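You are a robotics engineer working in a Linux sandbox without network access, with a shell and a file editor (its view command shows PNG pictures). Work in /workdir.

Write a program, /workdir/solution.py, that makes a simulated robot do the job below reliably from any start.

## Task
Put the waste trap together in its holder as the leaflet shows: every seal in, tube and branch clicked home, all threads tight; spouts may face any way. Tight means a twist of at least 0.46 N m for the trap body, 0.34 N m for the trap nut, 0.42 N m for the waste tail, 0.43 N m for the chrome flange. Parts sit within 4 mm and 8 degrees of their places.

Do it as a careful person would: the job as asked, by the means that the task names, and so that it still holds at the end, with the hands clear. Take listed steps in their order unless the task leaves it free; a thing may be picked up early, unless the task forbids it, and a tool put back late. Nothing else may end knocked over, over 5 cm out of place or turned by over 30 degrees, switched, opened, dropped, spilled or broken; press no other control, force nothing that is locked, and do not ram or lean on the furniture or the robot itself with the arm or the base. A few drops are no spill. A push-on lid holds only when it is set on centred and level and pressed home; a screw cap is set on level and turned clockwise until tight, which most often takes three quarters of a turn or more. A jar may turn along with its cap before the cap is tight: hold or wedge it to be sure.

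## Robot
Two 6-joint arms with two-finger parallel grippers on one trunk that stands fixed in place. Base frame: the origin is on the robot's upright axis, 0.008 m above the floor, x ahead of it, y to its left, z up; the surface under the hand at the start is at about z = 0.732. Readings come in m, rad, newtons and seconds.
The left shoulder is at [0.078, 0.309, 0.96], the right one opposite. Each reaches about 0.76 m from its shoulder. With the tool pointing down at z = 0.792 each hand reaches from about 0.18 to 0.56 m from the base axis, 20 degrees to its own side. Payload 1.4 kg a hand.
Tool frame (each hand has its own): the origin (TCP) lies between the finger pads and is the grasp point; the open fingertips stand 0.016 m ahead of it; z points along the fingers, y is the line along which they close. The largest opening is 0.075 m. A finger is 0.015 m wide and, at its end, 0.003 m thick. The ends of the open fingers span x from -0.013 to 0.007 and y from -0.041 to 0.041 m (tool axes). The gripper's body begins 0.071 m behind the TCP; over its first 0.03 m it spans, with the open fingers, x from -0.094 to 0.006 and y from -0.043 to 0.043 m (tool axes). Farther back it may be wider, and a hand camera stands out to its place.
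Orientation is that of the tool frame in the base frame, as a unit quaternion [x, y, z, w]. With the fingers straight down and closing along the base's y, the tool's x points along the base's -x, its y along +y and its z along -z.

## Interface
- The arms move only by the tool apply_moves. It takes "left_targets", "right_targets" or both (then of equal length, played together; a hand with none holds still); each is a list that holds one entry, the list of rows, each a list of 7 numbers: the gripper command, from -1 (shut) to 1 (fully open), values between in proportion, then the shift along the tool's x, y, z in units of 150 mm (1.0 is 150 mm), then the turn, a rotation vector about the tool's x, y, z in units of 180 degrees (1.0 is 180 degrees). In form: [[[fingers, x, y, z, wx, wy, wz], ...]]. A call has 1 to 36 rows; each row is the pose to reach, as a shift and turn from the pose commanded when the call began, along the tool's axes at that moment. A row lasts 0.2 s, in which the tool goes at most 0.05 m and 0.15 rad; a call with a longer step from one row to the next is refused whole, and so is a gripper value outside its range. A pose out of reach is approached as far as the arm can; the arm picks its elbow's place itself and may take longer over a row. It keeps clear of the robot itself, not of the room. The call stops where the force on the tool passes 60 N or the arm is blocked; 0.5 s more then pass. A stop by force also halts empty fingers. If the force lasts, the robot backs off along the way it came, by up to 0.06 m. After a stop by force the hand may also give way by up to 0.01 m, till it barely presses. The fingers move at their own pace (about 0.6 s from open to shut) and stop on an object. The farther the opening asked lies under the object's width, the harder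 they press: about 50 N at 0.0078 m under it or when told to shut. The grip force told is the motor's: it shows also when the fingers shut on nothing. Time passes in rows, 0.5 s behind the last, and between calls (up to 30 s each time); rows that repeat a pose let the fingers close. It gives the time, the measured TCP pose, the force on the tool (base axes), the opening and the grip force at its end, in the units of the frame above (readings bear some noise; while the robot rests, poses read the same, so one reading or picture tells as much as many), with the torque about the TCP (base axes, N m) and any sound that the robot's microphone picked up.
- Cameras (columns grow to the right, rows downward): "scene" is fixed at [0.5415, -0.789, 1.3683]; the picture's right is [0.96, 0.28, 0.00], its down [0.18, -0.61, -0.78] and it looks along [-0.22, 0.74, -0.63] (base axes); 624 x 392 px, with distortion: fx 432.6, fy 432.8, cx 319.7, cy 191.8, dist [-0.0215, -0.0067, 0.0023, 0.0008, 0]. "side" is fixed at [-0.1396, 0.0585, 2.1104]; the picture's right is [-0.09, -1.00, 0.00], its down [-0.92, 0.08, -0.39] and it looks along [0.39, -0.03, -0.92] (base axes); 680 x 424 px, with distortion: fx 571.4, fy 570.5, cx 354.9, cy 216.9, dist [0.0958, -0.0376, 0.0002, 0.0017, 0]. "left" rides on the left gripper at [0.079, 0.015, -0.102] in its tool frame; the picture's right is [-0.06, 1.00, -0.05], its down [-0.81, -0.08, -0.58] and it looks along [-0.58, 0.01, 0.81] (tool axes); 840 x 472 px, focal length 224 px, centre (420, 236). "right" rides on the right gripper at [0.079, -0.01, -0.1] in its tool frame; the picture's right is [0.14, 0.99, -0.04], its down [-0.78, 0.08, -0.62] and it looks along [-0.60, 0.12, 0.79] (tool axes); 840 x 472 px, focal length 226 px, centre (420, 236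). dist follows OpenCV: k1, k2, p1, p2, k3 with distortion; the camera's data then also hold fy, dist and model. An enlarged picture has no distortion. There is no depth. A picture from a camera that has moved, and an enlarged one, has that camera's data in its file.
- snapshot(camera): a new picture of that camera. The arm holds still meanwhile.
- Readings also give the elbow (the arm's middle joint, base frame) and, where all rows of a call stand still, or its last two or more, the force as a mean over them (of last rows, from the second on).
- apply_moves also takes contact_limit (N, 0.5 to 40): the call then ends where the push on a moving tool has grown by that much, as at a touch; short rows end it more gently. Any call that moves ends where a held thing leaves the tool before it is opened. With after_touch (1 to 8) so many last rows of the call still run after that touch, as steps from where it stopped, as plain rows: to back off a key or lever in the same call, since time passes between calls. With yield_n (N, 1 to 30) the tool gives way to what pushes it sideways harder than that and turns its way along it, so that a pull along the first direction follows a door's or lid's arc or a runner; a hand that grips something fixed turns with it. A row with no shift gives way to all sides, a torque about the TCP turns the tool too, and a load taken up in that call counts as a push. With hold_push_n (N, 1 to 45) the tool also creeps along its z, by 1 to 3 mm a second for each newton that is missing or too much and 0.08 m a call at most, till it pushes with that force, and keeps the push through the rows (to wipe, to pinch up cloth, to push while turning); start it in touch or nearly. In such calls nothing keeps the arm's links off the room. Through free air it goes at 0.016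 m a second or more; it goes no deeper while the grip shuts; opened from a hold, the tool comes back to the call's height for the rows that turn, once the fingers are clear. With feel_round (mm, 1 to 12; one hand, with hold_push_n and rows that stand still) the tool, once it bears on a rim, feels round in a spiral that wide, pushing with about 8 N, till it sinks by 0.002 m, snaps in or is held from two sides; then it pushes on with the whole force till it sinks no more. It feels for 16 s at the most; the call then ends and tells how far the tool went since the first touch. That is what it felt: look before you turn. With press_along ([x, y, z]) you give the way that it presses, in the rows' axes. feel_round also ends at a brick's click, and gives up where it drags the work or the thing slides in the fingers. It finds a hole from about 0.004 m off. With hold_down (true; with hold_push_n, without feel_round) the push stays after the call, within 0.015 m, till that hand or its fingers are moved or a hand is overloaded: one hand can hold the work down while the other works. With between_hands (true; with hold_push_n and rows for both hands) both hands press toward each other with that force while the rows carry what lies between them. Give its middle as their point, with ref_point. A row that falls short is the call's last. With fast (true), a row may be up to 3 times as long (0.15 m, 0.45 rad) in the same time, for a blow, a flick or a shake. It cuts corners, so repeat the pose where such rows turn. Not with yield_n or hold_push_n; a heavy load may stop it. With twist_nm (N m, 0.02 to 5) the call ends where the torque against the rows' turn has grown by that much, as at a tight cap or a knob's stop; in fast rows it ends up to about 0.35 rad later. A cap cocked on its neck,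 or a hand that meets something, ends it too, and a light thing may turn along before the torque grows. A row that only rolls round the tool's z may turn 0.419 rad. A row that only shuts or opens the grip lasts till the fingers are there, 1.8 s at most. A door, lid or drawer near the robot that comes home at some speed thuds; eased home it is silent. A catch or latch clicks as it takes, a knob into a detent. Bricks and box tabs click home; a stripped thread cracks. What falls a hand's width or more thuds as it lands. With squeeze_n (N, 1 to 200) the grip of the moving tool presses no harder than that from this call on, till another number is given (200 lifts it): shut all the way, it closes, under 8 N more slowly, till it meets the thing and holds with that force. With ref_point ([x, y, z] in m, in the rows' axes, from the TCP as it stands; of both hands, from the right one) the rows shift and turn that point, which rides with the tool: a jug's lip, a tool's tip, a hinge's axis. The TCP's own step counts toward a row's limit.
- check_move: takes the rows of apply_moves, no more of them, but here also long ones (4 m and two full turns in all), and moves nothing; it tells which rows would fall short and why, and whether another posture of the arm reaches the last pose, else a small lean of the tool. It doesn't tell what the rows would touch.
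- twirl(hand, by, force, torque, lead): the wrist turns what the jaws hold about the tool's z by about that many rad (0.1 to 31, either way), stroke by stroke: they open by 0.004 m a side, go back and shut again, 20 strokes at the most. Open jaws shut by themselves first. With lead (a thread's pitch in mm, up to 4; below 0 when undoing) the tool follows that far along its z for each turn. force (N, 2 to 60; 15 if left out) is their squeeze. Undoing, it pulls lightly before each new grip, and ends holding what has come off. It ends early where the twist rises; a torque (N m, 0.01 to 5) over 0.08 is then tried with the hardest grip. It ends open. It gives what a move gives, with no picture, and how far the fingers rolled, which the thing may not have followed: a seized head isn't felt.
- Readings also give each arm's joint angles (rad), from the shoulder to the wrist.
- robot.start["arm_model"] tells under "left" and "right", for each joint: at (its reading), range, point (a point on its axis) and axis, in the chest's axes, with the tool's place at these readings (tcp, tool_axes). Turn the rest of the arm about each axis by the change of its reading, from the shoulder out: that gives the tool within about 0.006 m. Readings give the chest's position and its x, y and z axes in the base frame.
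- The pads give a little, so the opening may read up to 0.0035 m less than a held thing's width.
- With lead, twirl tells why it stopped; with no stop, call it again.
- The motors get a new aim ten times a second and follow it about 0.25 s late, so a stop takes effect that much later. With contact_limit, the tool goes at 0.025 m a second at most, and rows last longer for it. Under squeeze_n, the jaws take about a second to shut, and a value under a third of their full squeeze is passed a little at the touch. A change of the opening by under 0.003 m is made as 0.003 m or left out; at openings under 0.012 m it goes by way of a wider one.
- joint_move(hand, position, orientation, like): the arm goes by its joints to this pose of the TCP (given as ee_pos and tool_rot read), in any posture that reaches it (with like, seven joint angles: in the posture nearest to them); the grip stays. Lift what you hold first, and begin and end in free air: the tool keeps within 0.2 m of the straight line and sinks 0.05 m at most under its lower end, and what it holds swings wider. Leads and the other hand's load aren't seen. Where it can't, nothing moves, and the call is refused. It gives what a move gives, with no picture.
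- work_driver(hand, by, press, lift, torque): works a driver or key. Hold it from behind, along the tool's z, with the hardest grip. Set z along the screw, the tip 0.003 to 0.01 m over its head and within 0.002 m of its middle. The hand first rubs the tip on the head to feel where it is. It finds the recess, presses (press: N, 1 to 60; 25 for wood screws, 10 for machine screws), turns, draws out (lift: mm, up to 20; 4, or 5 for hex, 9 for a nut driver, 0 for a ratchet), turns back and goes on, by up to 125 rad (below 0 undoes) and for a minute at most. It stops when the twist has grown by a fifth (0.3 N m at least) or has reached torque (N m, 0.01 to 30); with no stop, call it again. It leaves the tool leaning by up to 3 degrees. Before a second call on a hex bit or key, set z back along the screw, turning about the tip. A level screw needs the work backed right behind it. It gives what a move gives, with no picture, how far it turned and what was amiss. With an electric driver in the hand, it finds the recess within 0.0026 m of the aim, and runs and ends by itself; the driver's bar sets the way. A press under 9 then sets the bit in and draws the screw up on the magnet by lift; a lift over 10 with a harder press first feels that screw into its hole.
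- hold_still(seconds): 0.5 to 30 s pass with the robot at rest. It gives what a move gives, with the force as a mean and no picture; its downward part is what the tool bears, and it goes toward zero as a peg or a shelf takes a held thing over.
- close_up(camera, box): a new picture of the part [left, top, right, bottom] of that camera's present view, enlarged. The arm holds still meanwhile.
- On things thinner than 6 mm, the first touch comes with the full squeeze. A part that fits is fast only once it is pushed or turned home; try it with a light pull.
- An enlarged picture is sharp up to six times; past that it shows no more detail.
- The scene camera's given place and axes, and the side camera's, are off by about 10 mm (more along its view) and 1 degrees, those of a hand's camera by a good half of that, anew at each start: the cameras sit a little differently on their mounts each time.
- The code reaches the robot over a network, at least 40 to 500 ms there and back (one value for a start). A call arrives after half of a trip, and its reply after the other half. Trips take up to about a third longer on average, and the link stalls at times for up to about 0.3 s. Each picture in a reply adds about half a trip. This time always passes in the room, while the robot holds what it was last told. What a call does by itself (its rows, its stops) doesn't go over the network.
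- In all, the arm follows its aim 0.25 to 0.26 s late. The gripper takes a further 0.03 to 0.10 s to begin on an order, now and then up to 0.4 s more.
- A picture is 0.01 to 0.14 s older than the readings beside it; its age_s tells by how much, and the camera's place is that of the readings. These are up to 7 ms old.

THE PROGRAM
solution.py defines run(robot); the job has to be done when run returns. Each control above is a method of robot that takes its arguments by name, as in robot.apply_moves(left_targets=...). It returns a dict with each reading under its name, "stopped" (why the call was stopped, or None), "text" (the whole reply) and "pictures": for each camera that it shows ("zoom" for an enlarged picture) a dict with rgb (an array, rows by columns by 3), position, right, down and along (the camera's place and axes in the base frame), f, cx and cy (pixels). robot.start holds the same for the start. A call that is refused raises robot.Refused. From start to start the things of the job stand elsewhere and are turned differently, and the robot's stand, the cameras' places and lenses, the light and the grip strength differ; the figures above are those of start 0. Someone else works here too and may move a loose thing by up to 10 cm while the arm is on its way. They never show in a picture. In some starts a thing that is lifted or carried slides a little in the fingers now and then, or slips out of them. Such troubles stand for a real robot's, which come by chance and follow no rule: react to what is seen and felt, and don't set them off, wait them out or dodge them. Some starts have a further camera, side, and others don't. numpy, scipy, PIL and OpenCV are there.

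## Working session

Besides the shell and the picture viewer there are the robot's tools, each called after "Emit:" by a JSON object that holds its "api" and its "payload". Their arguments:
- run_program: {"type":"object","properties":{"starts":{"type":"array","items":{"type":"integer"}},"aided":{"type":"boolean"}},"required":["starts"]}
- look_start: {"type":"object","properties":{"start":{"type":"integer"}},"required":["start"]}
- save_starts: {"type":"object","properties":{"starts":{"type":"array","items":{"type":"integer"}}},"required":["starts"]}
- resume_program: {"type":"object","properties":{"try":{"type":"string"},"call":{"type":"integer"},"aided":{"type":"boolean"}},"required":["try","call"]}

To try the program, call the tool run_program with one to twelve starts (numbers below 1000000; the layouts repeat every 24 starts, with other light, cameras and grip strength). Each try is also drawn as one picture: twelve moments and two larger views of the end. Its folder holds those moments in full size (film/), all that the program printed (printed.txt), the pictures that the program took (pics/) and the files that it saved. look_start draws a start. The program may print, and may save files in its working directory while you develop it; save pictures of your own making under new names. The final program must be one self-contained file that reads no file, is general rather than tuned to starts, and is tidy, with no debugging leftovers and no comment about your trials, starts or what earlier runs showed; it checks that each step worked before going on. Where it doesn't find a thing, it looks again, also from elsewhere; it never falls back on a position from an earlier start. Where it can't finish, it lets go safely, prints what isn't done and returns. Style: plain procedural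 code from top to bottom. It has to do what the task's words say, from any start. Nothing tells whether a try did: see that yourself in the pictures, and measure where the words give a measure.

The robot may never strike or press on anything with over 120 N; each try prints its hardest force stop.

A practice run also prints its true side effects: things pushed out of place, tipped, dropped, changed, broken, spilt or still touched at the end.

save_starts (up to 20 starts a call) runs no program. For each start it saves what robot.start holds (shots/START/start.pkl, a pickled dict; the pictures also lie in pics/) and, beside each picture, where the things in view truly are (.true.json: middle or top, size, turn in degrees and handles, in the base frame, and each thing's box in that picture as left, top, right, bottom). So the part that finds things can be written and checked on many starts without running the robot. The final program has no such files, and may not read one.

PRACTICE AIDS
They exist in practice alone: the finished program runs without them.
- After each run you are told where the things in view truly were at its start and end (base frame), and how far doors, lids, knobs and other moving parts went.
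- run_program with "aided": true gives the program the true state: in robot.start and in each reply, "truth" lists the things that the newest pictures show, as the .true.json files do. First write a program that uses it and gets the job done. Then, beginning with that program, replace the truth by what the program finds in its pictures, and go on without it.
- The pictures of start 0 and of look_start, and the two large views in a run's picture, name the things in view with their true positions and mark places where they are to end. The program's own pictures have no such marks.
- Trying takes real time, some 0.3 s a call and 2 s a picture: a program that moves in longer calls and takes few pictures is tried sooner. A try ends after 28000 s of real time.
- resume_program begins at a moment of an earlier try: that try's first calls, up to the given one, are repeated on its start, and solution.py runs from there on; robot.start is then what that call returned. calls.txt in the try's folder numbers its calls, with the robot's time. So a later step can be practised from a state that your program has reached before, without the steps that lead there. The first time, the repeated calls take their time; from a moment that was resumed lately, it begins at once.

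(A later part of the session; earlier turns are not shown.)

```bash
cd /workdir && cat src/g_find.py src/h_plan.py src/i_survey.py
```

```text
# ---------------------------------------------------------------- finding the board and the parts

CELL = 1.5 * MM
WORK_AREA = np.array([[0.14, -0.58], [0.84, 0.62]])


def cell_places(area, z=0.0):
    x, y = (np.arange(low, high, CELL, dtype=np.float32) for low, high in area.T)
    return np.stack(np.broadcast_arrays(x[:, None], y, np.float32(z)), -1)


def from_above(view, picture, area, z):
    """A picture laid onto the level plane at height z, as cells of the area (rows along x)."""
    steps = np.array([[0, CELL, 0], [CELL, 0, 0], [*area[0], z] - view["place"]]) @ view["axes"]
    lens = np.array([[view["f"], 0, view["centre"][0]], [0, view["f"], view["centre"][1]], [0, 0, 1]])
    size = [len(np.arange(low, high, CELL)) for low, high in area.T[::-1]]
    return cv2.warpPerspective(picture, lens @ steps.T, size, flags=cv2.INTER_LINEAR | cv2.WARP_INVERSE_MAP,
                               borderMode=cv2.BORDER_REPLICATE)


def view_weights(views, area, z):
    """How much each view counts for each cell: near and steep views count most."""
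    weights = []
    for view in views:
        sight = cell_places(area, z) - np.float32(view["place"])
        distance = np.linalg.norm(sight, axis=-1)
        shown = from_above(view, np.pad(clear_of_hand(view)[4:-4, 4:-4], 4), area, z) * (sight @ view["axes"][:, 2] > 0)
        weights.append(shown * (sight[..., 2] / distance) ** 2 * np.minimum(0.25 / distance, 1))
    return np.float32(weights / (np.sum(weights, axis=0) + 0.05))


def greenness(view):
    red, green, blue = np.moveaxis(cv2.GaussianBlur(np.float32(view["rgb"]), (0, 0), 0.7), -1, 0)
    return np.clip((np.log((green + 10) / (red + 10)) - 0.24) / 0.12, 0, 1) * (green > 0.85 * blue)


def green_share(views, area, z):
    """For each cell at height z, the share of the views that see the green board behind it."""
    return sum(weight * from_above(view, greenness(view), area, z) for view, weight in zip(views, view_weights(views, area, z)))


def level_edges(views, weights, area, z):
    """The edges on which the views agree at height z, as cosine and sine of their doubled direction."""
    total = 0
    for view, weight in zip(views, weights):
        flat = cv2.GaussianBlur(np.float32(from_above(view, view["rgb"], area, z)), (0, 0), 0.6)
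        dx, dy = cv2.Scharr(flat, -1, 0, 1), cv2.Scharr(flat, -1, 1, 0)
        xx, xy, yy = (np.einsum("ijk,ijk->ij", a, b) for a, b in ((dx, dx), (dx, dy), (dy, dy)))
        total = total + np.stack([xx - yy, 2 * xy]) * (weight / (xx + yy + (32 * 14) ** 2))
    return total


def open_rims(name, flipped):
    """Radius, height and visible share of the rims that a standing part shows from above."""
    corners = section(name)
    ways = heading(np.arange(12) * np.pi / 6) * 0.6 + UP * (-0.8 if flipped else 0.8)
    sight = (corners @ [[1, 0, 0], [0, 0, 1]])[:, None] + np.arange(0.5, 60)[:, None, None, None] * MM * ways
    shares = 1 - inside_part(solid(name, np.zeros(3)), sight).any(0).mean(1)
    return [(radius, height_of(name) - height if flipped else height, share)
            for (radius, height), share in zip(corners, shares) if radius > 5 * MM and share > 0.3]


def standing_scores(views, area, feet, flipped=False):
    """For each (name, height of its lower end), a map of how well its rims fit the edges about each cell."""
    weights, levels = view_weights(views, area, feet[0][1] + 0.03), {}
    x, y = np.mgrid[-22:23, -22:23] * CELL
    for name, foot in feet:
        total, mass = 0, 0
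        for radius, height, share in open_rims(name, flipped):
            level = round((foot + height) / (3 * MM))
            if level not in levels:
                levels[level] = level_edges(views, weights, area, level * 3 * MM)
            band = share * np.clip(1 - np.abs(np.hypot(x, y) - radius) / CELL, 0, 1)
            total += sum(cv2.filter2D(edges, -1, band * wave(2 * np.arctan2(y, x))) for edges, wave in zip(levels[level], (np.cos, np.sin)))
            mass += share * band.sum()
        yield total / np.float32(mass)


def peaks(score, area, count):
    """The places and values of a map's highest local maxima."""
    rows, columns = np.nonzero((score == cv2.dilate(score, np.ones((15, 15)))) & (score > 0))
    best = np.argsort(-score[rows, columns])[:count]
    return [(area[0] + CELL * np.array([rows[i], columns[i]]), score[rows[i], columns[i]]) for i in best]


def board_outline(views, z):
    green = cv2.morphologyEx(np.uint8(green_share(views, WORK_AREA, z) > 0.35), cv2.MORPH_OPEN, np.ones((7, 7)))
    outline = max(cv2.findContours(green, cv2.RETR_EXTERNAL, cv2.CHAIN_APPROX_SIMPLE)[0], key=cv2.contourArea)
    return WORK_AREA[0] + CELL * cv2.boxPoints(cv2.minAreaRect(outline))[:, ::-1]


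def find_board(views):
    """The board's middle, axes and height; the height is the one at which the seals on their bars are sharpest."""
    heights = np.arange(0.723, 0.785, 3 * MM)
    corners = board_outline(views, heights.mean())
    area = np.array([corners.min(0) - 0.05, corners.max(0) + 0.05])
    scores = [score.max() for score in standing_scores(views, area, [(name, z + BAR_HEIGHT) for z in heights for name in RINGS])]
    z = heights[ndimage.gaussian_filter1d(np.reshape(scores, (len(heights), -1)).sum(1), 1).argmax()]
    corners = board_outline(views, z)
    along = unit(np.r_[max(np.diff(corners, axis=0), key=np.linalg.norm), 0])
    along *= np.sign(along[1])
    world["board"] = dict(centre=np.r_[corners.mean(0), z], axes=np.transpose([np.cross(along, UP), along, UP]), area=area)


def best_views(views, part, count):
    """The views that show a part from nearest by and most steeply."""
    def worth(view):
        sight, box = view["place"] - middle_of(part), box_around(part, 0)
        return np.mean(in_picture(view, box) & ~behind_hand(view, box)) ** 3 * sight[2] / (sight @ sight)

    return [view for view in sorted(views, key=worth, reverse=True)[:count] if worth(view) > 0.1]


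def sample(view, picture, points, *more):
    pixels = np.clip(np.round(project(view, points)), 0, np.array(view["rgb"].shape[1::-1]) - 1).astype(int)
    return picture[(pixels[..., 1], pixels[..., 0], *more)]


def tint(colours):
    """Red against green, blue against green, and brightness, all as logarithms."""
    red, green, blue = np.moveaxis(np.log(np.float32(colours) + 10), -1, 0)
    return np.stack([red - green, blue - green, green], -1)


def colour_match(name, views, points):
    """From 0 to 1, how much the points look like the part in the views."""
    mean, spread = TINTS.get(name, WHITE)
    return np.mean([np.exp(-0.5 * (((tint(sample(view, view["rgb"], points)) - mean) / spread) ** 2).sum(-1))
                    for view in views], axis=0)


def points_within(part):
    cache = world.setdefault("within", {})
    if part["name"] not in cache:
        points = np.random.default_rng(0).uniform([-0.03, -0.03, 0], [0.03, 0.03, 0.07], (30000, 3))
        cache[part["name"]] = points[inside_part(solid(part["name"], np.zeros(3)), points)][:120]
    return part["foot"] + cache[part["name"]] @ [*across_axes(part["axis"]), part["axis"]]


def edge_match(part, views, shifts):
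    """For each shift of a part, how well its edges cover those in the views."""
    total = np.zeros(len(shifts))
    for view in views:
        if "maps" not in view:
            view["maps"] = np.stack([np.int8(127 * one) for one in edge_maps(view, 1.0)], -1)
        points, directions = visible_edges(part, view, spacing=3 * MM)
        if len(points):
            total += sample(view, view["maps"], points + shifts[:, None], direction_bins(view, points, directions)).mean(1) / 127
    return total / len(views)


def judge(part, views, step=CELL):
    """Shift a guess to where it fits best, and score it by its rims, its other edges and its colour."""
    steps = step * np.arange(-3, 4)
    shifts = np.stack(np.meshgrid(steps, steps, [-2 * MM, 0, 2 * MM]), -1).reshape(-1, 3)
    edges = edge_match(part, views, shifts)
    part = moved(part, shifts[edges.argmax()])
    colour = colour_match(part["name"], views, points_within(part)).mean()
    return dict(part, score=(part.get("rims", 3 * edges.max()) + 3 * edges.max()) * colour)


def board_height():
    return world["board"]["centre"][2]


def beyond_board(points):
    """How far points lie outside the board's outline; negative inside."""
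    offset = (points - world["board"]["centre"]) @ world["board"]["axes"]
    return (np.abs(offset[..., :2]) - BOARD_HALF).max(-1)


def standing_guesses(feet, views, area, flipped=False):
    guesses = []
    for (name, z), scores in zip(feet, standing_scores(views, area, feet, flipped)):
        ranked = []
        for place, rims in peaks(scores, area, 40):
            guess = dict(solid(name, [*place, z + flipped * height_of(name)], -UP if flipped else UP), rims=rims)
            near = best_views(views, guess, 6)
            if near and beyond_board(guess["foot"]) < 0.04:
                ranked.append((rims * colour_match(name, near, points_within(guess)).mean(), guess, near))
        guesses += [judge(guess, near) for _, guess, near in sorted(ranked, key=lambda entry: -entry[0])[:6]]
    return guesses


def lying_guesses(name, views, area, known):
    """Guesses for a part that lies on its side, where its colour shows and no known part is."""
    cells = cell_places(area, board_height() + radius_of(name))
    match = sum(weight * colour_match(name, [view], cells) for view, weight in zip(views, view_weights(views, area, cells[0, 0, 2])))
    match *= beyond_board(cells) < 0.03
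    for shape in (shape for part in known for shape in cylinders_of(part)):
        match *= cylinder_distance(cells, *shape) > 3 * MM
    guesses = []
    for place, _ in peaks(cv2.GaussianBlur(np.float32(match), (0, 0), 8), area, 5):
        middle = np.r_[place, cells[0, 0, 2]]
        angles = np.arange(0, 180 if name == "dip tube" else 360, 12) * DEG
        tries = [solid(name, middle - axis * height_of(name) / 2, axis) for axis in heading(angles)]
        near = best_views(views, tries[0], 5)
        if near:
            best = max((judge(guess, near, 2 * CELL) for guess in tries), key=lambda guess: guess["score"])
            tries = [moved(best, along * best["axis"], UP * angle * DEG) for angle in (-8, -4, 0, 4, 8) for along in (-0.008, 0, 0.008)]
            guesses.append(max((judge(guess, near) for guess in tries), key=lambda guess: guess["score"]))
    return guesses


def share_out(guesses, known):
    """Choose among the guesses so that each part has its own place and the scores add up highest."""
    def same_place(one, other):
        return np.linalg.norm((middle_of(one) - middle_of(other))[:2]) < 0.033

    sites, names = [], sorted({guess["name"] for guess in guesses})
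    for guess in sorted(guesses, key=lambda guess: -guess["score"]):
        if not any(same_place(guess, part) for part in known):
            site = next((site for site in sites if same_place(guess, next(iter(site.values())))), None)
            if site is None:
                sites.append(site := {})
            site.setdefault(guess["name"], guess)
    scores = np.reshape([site[name]["score"] if name in site else 0 for site in sites for name in names], (len(sites), len(names)))
    return [sites[i][names[j]] for i, j in zip(*linear_sum_assignment(-scores)) if scores[i, j] > 0.08]


def with_spout(part, views):
    """Add the direction of a part's spout: the one in which all views show its colour."""
    views, (first, second) = best_views(views, part, 6), across_axes(part["axis"])
    if part["name"] not in SPOUTS or not views:
        return part
    height, radius, reach = SPOUTS[part["name"]]
    angles = np.arange(0, 360, 5)[:, None] * DEG
    ways = np.cos(angles) * first + np.sin(angles) * second
    points = np.array([part["foot"] + far * ways + (height + up * radius) * part["axis"] + aside * radius * np.cross(part["axis"], ways)
                       for far in np.linspace(0.032, reach - 0.002, 5) for aside, up in ((0, 0), (-0.7, 0), (0.7, 0), (0, 0.7), (0, -0.7))])
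    match = np.sort([colour_match(part["name"], [view], points) for view in views], axis=0)[:4].mean((0, 1))
    return dict(part, spout=ways[ndimage.gaussian_filter1d(match, 1, mode="wrap").argmax()])


def find_parts(views):
    area = world["board"]["area"]
    feet = [(name, board_height() + BAR_HEIGHT * (name in RINGS)) for name in SECTIONS if name != "dip tube"]
    parts = [with_spout(part, views) for part in share_out(standing_guesses(feet, views, area), [])]
    parts += share_out(lying_guesses("dip tube", views, area, parts), parts)
    world["parts"] = {part["name"]: part for part in parts}
    world["bars"] = [part for part in parts if part["name"] in RINGS]


# ---------------------------------------------------------------- keeping clear of things

# Spheres (x, y, z, radius) in mm along the tool's axes; a finger's y counts from its pad.
FINGER_SPHERES = np.array([(x, radius - 0.3, z, radius) for z, radius, xs in [
    (14.5, 1.5, (5, 0, -5)), (8, 2.5, (4.5, -4, -11)), (0, 3.5, (3.5, -7, -17)), (-12, 5, (2.5, -12, -26)),
    (-28, 9, (0, -19, -38)), (-48, 13, (-3, -28, -53)), (-70, 15, (-5, -40, -72))] for x in xs]) * MM
HAND_SPHERES = np.array([(-19, 20, -90, 30), (-19, -20, -90, 30), (-69, 20, -90, 30), (-69, -20, -90, 30), (-44, 0, -125, 46),
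                         (-44, 0, -166, 48), (20, 0, -120, 24), (50, 0, -114, 22)]) * MM


def load_spheres(load):
    name, (first, second) = load["name"], across_axes(load["axis"])
    angles, size = np.arange(10)[:, None] * np.pi / 5, min(6 * MM, height_of(name) / 2)
    rim = (radius_of(name) - size) * (np.cos(angles) * first + np.sin(angles) * second)
    spheres = [np.c_[load["foot"] + rim + height * load["axis"], np.full(10, size)] for height in (size, height_of(name) - size)]
    return np.vstack(spheres + [np.r_[foot + axis * (length - radius / 2), 1.2 * radius] for foot, axis, radius, length in cylinders_of(load)[1:]])


def box_distance(points, half):
    outside = np.abs(points) - half
    return np.linalg.norm(np.maximum(outside, 0), axis=-1) + np.minimum(outside.max(-1), 0)


def room_distance(points, ignore):
    """Distance from the parts, their bars, the holder, the leaflet, what stands beside the board, and the robot's trunk."""
    board, along = world["board"], world["board"]["axes"][:, 1]
    shapes = [shape for part in world["parts"].values() for shape in cylinders_of(part)[part["name"] in ignore:]]
    for ring_place in world["bars"]:
        half = radius_of(ring_place["name"]) + 5 * MM
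        shapes.append((ring_place["foot"] - 6 * MM * UP - half * along, along, 7.5 * MM, 2 * half))
    local = (points - board["centre"]) @ board["axes"]
    far, aside, high = local[..., 0], np.abs(local[..., 1]), local[..., 2]
    nearest = np.minimum.reduce([
        box_distance(local - [0.0425, 0, 0], [0.05, 0.05, 0.016]),
        np.maximum.reduce([0.47 * (high + 0.011) - 0.88 * (far - 0.194), aside - 0.25, high - 0.27]),
        np.maximum.reduce([0.8 * high - 0.6 * (far - 0.21), 0.2 - far, high - 0.27]),
        np.maximum.reduce([0.85 * (high - 0.015) - 0.53 * (aside - 0.405), 0.405 - aside, -0.12 - far, high - 0.2]),
        box_distance(points - [0, 0, 0.82], [0.172, 0.47, 0.043])])
    for shape in shapes:
        nearest = np.minimum(nearest, cylinder_distance(points, *shape))
    return nearest


def clearance(hand, q, gap, load=None, ignore=()):
    """How near the arm at joint angles q, and what it holds, come to anything."""
    position, axes, joints = arm_at(hand, q)
    finger = FINGER_SPHERES + [0, gap / 2, 0, 0]
    low = np.vstack([finger, finger * [1, -1, 1, 1]] + ([load_spheres(load)] if load else []))
    lens, frame = world[hand]["mount"]
    camera = [np.r_[lens + world[hand]["fit"][6:9] * MM - behind * frame[:, 2], 18 * MM] for behind in (7 * MM, 26 * MM)]
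    local = np.vstack([low, HAND_SPHERES, *camera])
    forearm = np.array([[0, 0, 1, 0], [0, 0.25, 0.75, 0], [0, 0.5, 0.5, 0]]) @ joints
    centres = np.concatenate([position[..., None, :] + local[:, :3] @ np.swapaxes(axes, -1, -2), forearm], -2)
    radii = np.r_[local[:, 3], 0.05, 0.045, 0.045]
    over_board = centres[..., 2] - board_height() - radii
    over_board[..., :len(low)] = 5 * (over_board[..., :len(low)] + 6 * MM)  # fingers and load may come down to the board
    return np.minimum(room_distance(centres, ignore) - radii, over_board).min(-1)


def travel(hand, goal, gap=None, ignore=(), **options):
    """Move to true joint angles on a path that keeps clear of everything."""
    start, state, rng = true_joints(hand), world[hand], np.random.default_rng(0)
    gap = state["gap"] if gap is None else gap

    def free(q):
        return clearance(hand, q, max(gap, state["gap"]), state["load"], ignore)

    def raised(q, count):
        position, axes, _ = arm_at(hand, q)
        shifts = rng.uniform(0.01, 0.2, (count, 1)) * UP - rng.uniform(-0.02, 0.16, (count, 1)) * heading(q[0])
        return joints_for(hand, position + shifts, np.broadcast_to(axes, (count, 3, 3)))

    def costs(vias):
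        corners = np.concatenate([np.broadcast_to(start, vias[:, :1].shape), vias, np.broadcast_to(goal, vias[:, :1].shape)], 1)
        path = np.concatenate([np.linspace(corners[:, i], corners[:, i + 1], 10 + 8 * (i == 1), axis=1) for i in range(3)], 1)
        places = arm_at(hand, path)[0]
        wanted = np.minimum.reduce([np.full(path.shape[:2], 0.025)] + [
            min(free(end), 0.025) - 0.002 + 0.25 * np.linalg.norm(places - arm_at(hand, end)[0], axis=-1) for end in (start, goal)])
        lacking = np.maximum(wanted - free(path), 0).max(1)
        astray = np.maximum(beyond_board(places) + 0.04, 0).mean(1) * (state["load"] is not None)
        return lacking, 200 * lacking + np.linalg.norm(np.diff(places, axis=1), axis=-1).sum(1) + 10 * astray

    vias = np.linspace(start, goal, 4)[None, 1:3]
    if costs(vias)[0][0] > 0:
        middle = raised((start + goal) / 2, 30)
        vias = np.concatenate([vias, np.stack([middle, (middle + 3 * goal) / 4], 1), np.stack([raised(start, 70), raised(goal, 70)], 1)])
        vias = np.clip(vias, JOINT_LOW + 0.08, JOINT_HIGH - 0.08)
        vias = vias[[costs(vias)[1].argmin()]]
    return go(hand, [*vias[0], goal], gap=gap, **options)


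def park(hand):
    if np.abs(true_joints(hand) - park_joints(hand)).max() > 0.15:
        travel(hand, park_joints(hand))


def take_turn(hand):
    """Only one arm is over the board at a time."""
    park(HANDS[hand == "left"])


# ---------------------------------------------------------------- choosing grasps and viewpoints

# Where a part is held: height of the fingertips over its foot, and its width there. Rubber seals are held by the wall.
GRIPS = {name: (height * MM, width * MM) for name, (height, width) in {
    "black cup seal": (-1.2, 3.6), "trap body": (53.5, 41.3), "dip tube": (48, 32), "red pipe seal": (-0.5, 3.4),
    "yellow slip ring": (-3.5, 40), "trap nut": (6, 50.8), "hose branch": (42.5, 41.4), "blue washer": (-3.5, 51),
    "waste tail": (23, 38.8), "overflow collar": (4, 51), "orange sink seal": (0, 6.9), "chrome flange": (15, 58),
    "basin stopper": (16, 15)}.items()}
RUBBER = ("black cup seal", "red pipe seal", "orange sink seal")
EITHER_WAY_UP = (*RINGS, "dip tube", "overflow collar")


def opening_for(name):
    return min(FULL_GAP, GRIPS[name][1] + (11 if name in RUBBER else 22) * MM)


def as_held(name, lean, side=0):
    """A part in the tool's frame when the fingers lean by that much against its axis; a seal stands out to one side."""
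    axis = np.array([-np.sin(lean), 0, -np.cos(lean)])
    height = GRIPS[name][0] + 6.6 * MM * abs(np.sin(lean)) + 8 * MM * np.cos(lean)
    aside = side * (radius_of(name) - GRIPS[name][1] / 2)
    return dict(solid(name, PINCH - height * axis + [0, aside, 0], axis), lean=lean, side=side)


def ways_to_hold(name, leans):
    return [as_held(name, lean * DEG, side) for lean in leans for side in ((-1, 1) if name in RUBBER else (0,))]


def tilted_to(axis):
    """The shortest turn from upright to the axis."""
    return turn(unit(np.cross(UP, axis) + [1e-9, 0, 0]) * np.arccos(np.clip(axis[2], -1, 1)))


def joints_holding(hand, load, foot, spin, axis=UP):
    """Joint angles that bring a held part to a place; spin is the tool's azimuth about the part's axis."""
    across = unit(np.array([0, 1, 0]) - load["axis"][1] * load["axis"])
    axes = tilted_to(axis) @ turn(np.multiply.outer(spin, UP)) @ np.array([np.cross(across, load["axis"]), across, load["axis"]])
    position = foot - axes @ load["foot"]
    return joints_for(hand, position, np.broadcast_to(axes, (*position.shape, 3)))


def strain(hand, q, gap, load=None, ignore=()):
    """A cost for joint angles: high near obstacles and joint limits, infinite where the arm cannot be."""
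    room = np.minimum(joint_room(q), joint_room(q - world[hand]["fit"][:6] * DEG))
    cost, possible = np.full(room.shape, np.inf), room > 0.03
    if possible.any():
        free = clearance(hand, q[possible], gap, load, ignore)
        cost[possible] = (np.where(free > -2 * MM, 4 * np.exp(-np.maximum(free, -0.01) / (3.5 * MM)), np.inf)
                          + 2 * np.exp(-room[possible] / 0.1) + 0.3 * q[possible][:, 4] ** 2 + 0.1 * q[possible][:, 5] ** 2)
    return cost


SPINS = np.arange(-180, 180, 8) * DEG


def best_spin(hand, load, foot, rise, axis=UP, ignore=(), carried=False):
    """Cost and spin of the best way to hold a part at a place and at some height above it."""
    feet = foot + np.array([0, 0.5, 1])[:, None, None] * rise * UP
    q = joints_holding(hand, load, feet, SPINS, axis)
    cost = strain(hand, q, opening_for(load["name"]), load if carried else None, (load["name"], *ignore)).max(0)
    return cost.min(), SPINS[cost.argmin()]


def hover_height(part):
    """How far over its grasp the hand first looks at a part."""
    top = box_around(part, 0)[:, 2].max()
    return 0.03 + max(0.0, top - (part["foot"] + GRIPS[part["name"]][0] * part["axis"])[2])


def best_grasp(hand, load, part):
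    """The best way to get a part as it lies into this hold: cost, the pose that it is taken to have, and spin."""
    poses = [(0.0, part)]
    if abs(part["axis"][2]) < 0.7:
        poses += [(abs(angle) / 10, moved(part, 0, angle * DEG * UP)) for angle in (-28, -14, 14, 28)]
        if part["name"] in EITHER_WAY_UP:
            poses += [(cost, turned_over(pose)) for cost, pose in poses]
    elif 0 < part["axis"][2] < np.cos(3 * DEG):
        poses.append((np.arccos(part["axis"][2]) / (10 * DEG), moved(part, 0, -turn_vector(tilted_to(part["axis"])))))
    options = []
    for extra, pose in poses:
        cost, spin = best_spin(hand, load, pose["foot"], hover_height(pose), pose["axis"])
        options.append((cost + extra, pose, spin))
    return min(options, key=lambda option: option[0])


def turned_over(part):
    return dict(part, foot=part["foot"] + height_of(part["name"]) * part["axis"], axis=-part["axis"])


def view_from_above(hand, spot, taken=()):
    """Take a wide picture of a spot from a steep and near viewpoint that differs from those of the views taken."""
    rng = np.random.default_rng(len(taken))
    axes = tool_axes(rng.uniform(-np.pi, np.pi, 6000), rng.uniform(-30, 40, 6000) * DEG)
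    position = spot + rng.uniform([-0.2, -0.2, 0.11], [0.15, 0.2, 0.2], (6000, 3))
    place, frame = world[hand]["mount"]
    sight = spot - position - axes @ place
    seen = np.einsum("ni,nij->nj", unit(sight), axes @ frame)
    q = joints_for(hand, position, axes)
    usable = (joint_room(q) > 0.12) & (np.abs(seen[:, 0]) < 0.45) & (seen[:, 1] < -0.15) & (seen[:, 1] > -0.5)
    q, sight = q[usable], sight[usable]
    worth = -unit(sight)[:, 2] - 2 * np.linalg.norm(sight, axis=1) - 100 * (clearance(hand, q, world[hand]["gap"]) < 0.02)
    for view in taken:
        worth -= 0.6 * np.exp(-(np.linalg.norm(unit(sight) - unit(spot - view["place"]), axis=1) / 0.45) ** 2)
    if worth.max(initial=-100) < -50:
        return []
    take_turn(hand)
    travel(hand, q[worth.argmax()], rest=2)
    return [look(hand)]


# ---------------------------------------------------------------- the survey

def survey():
    """Look over the board with both hands, calibrate the arms from these pictures, and find the parts."""
    views = []
    for hand in HANDS:
        go(hand, [park_joints(hand)], gap=0.05)
    for hand in HANDS:
        mounted = False
        for pose in SURVEY_POSES:
            go(hand, [survey_joints(hand, pose)], rest=2)
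            views.append(look(hand))
            if not mounted:
                fingers = finger_edges(hand, true_joints(hand), 0.085)[0]
                mounted = calibrate_mount(look(hand, np.r_[fingers, fingers + 0.02 * true_pose(hand)[1][:, 2]]))
        go(hand, [park_joints(hand)])
    calibrate([locate_camera(view) for view in views])
    find_board(views)
    find_parts(views)
    board = world["board"]
    for hand in HANDS:
        for far in (0.11, -0.09):
            spot, taken = board["centre"] + board["axes"] @ [far, 0.32 * SIDE[hand], 0], []
            for _ in range(2):
                taken += view_from_above(hand, spot, taken)
            views += taken
    calibrate(views)
    find_board(views)
    find_parts(views)
    return views
```

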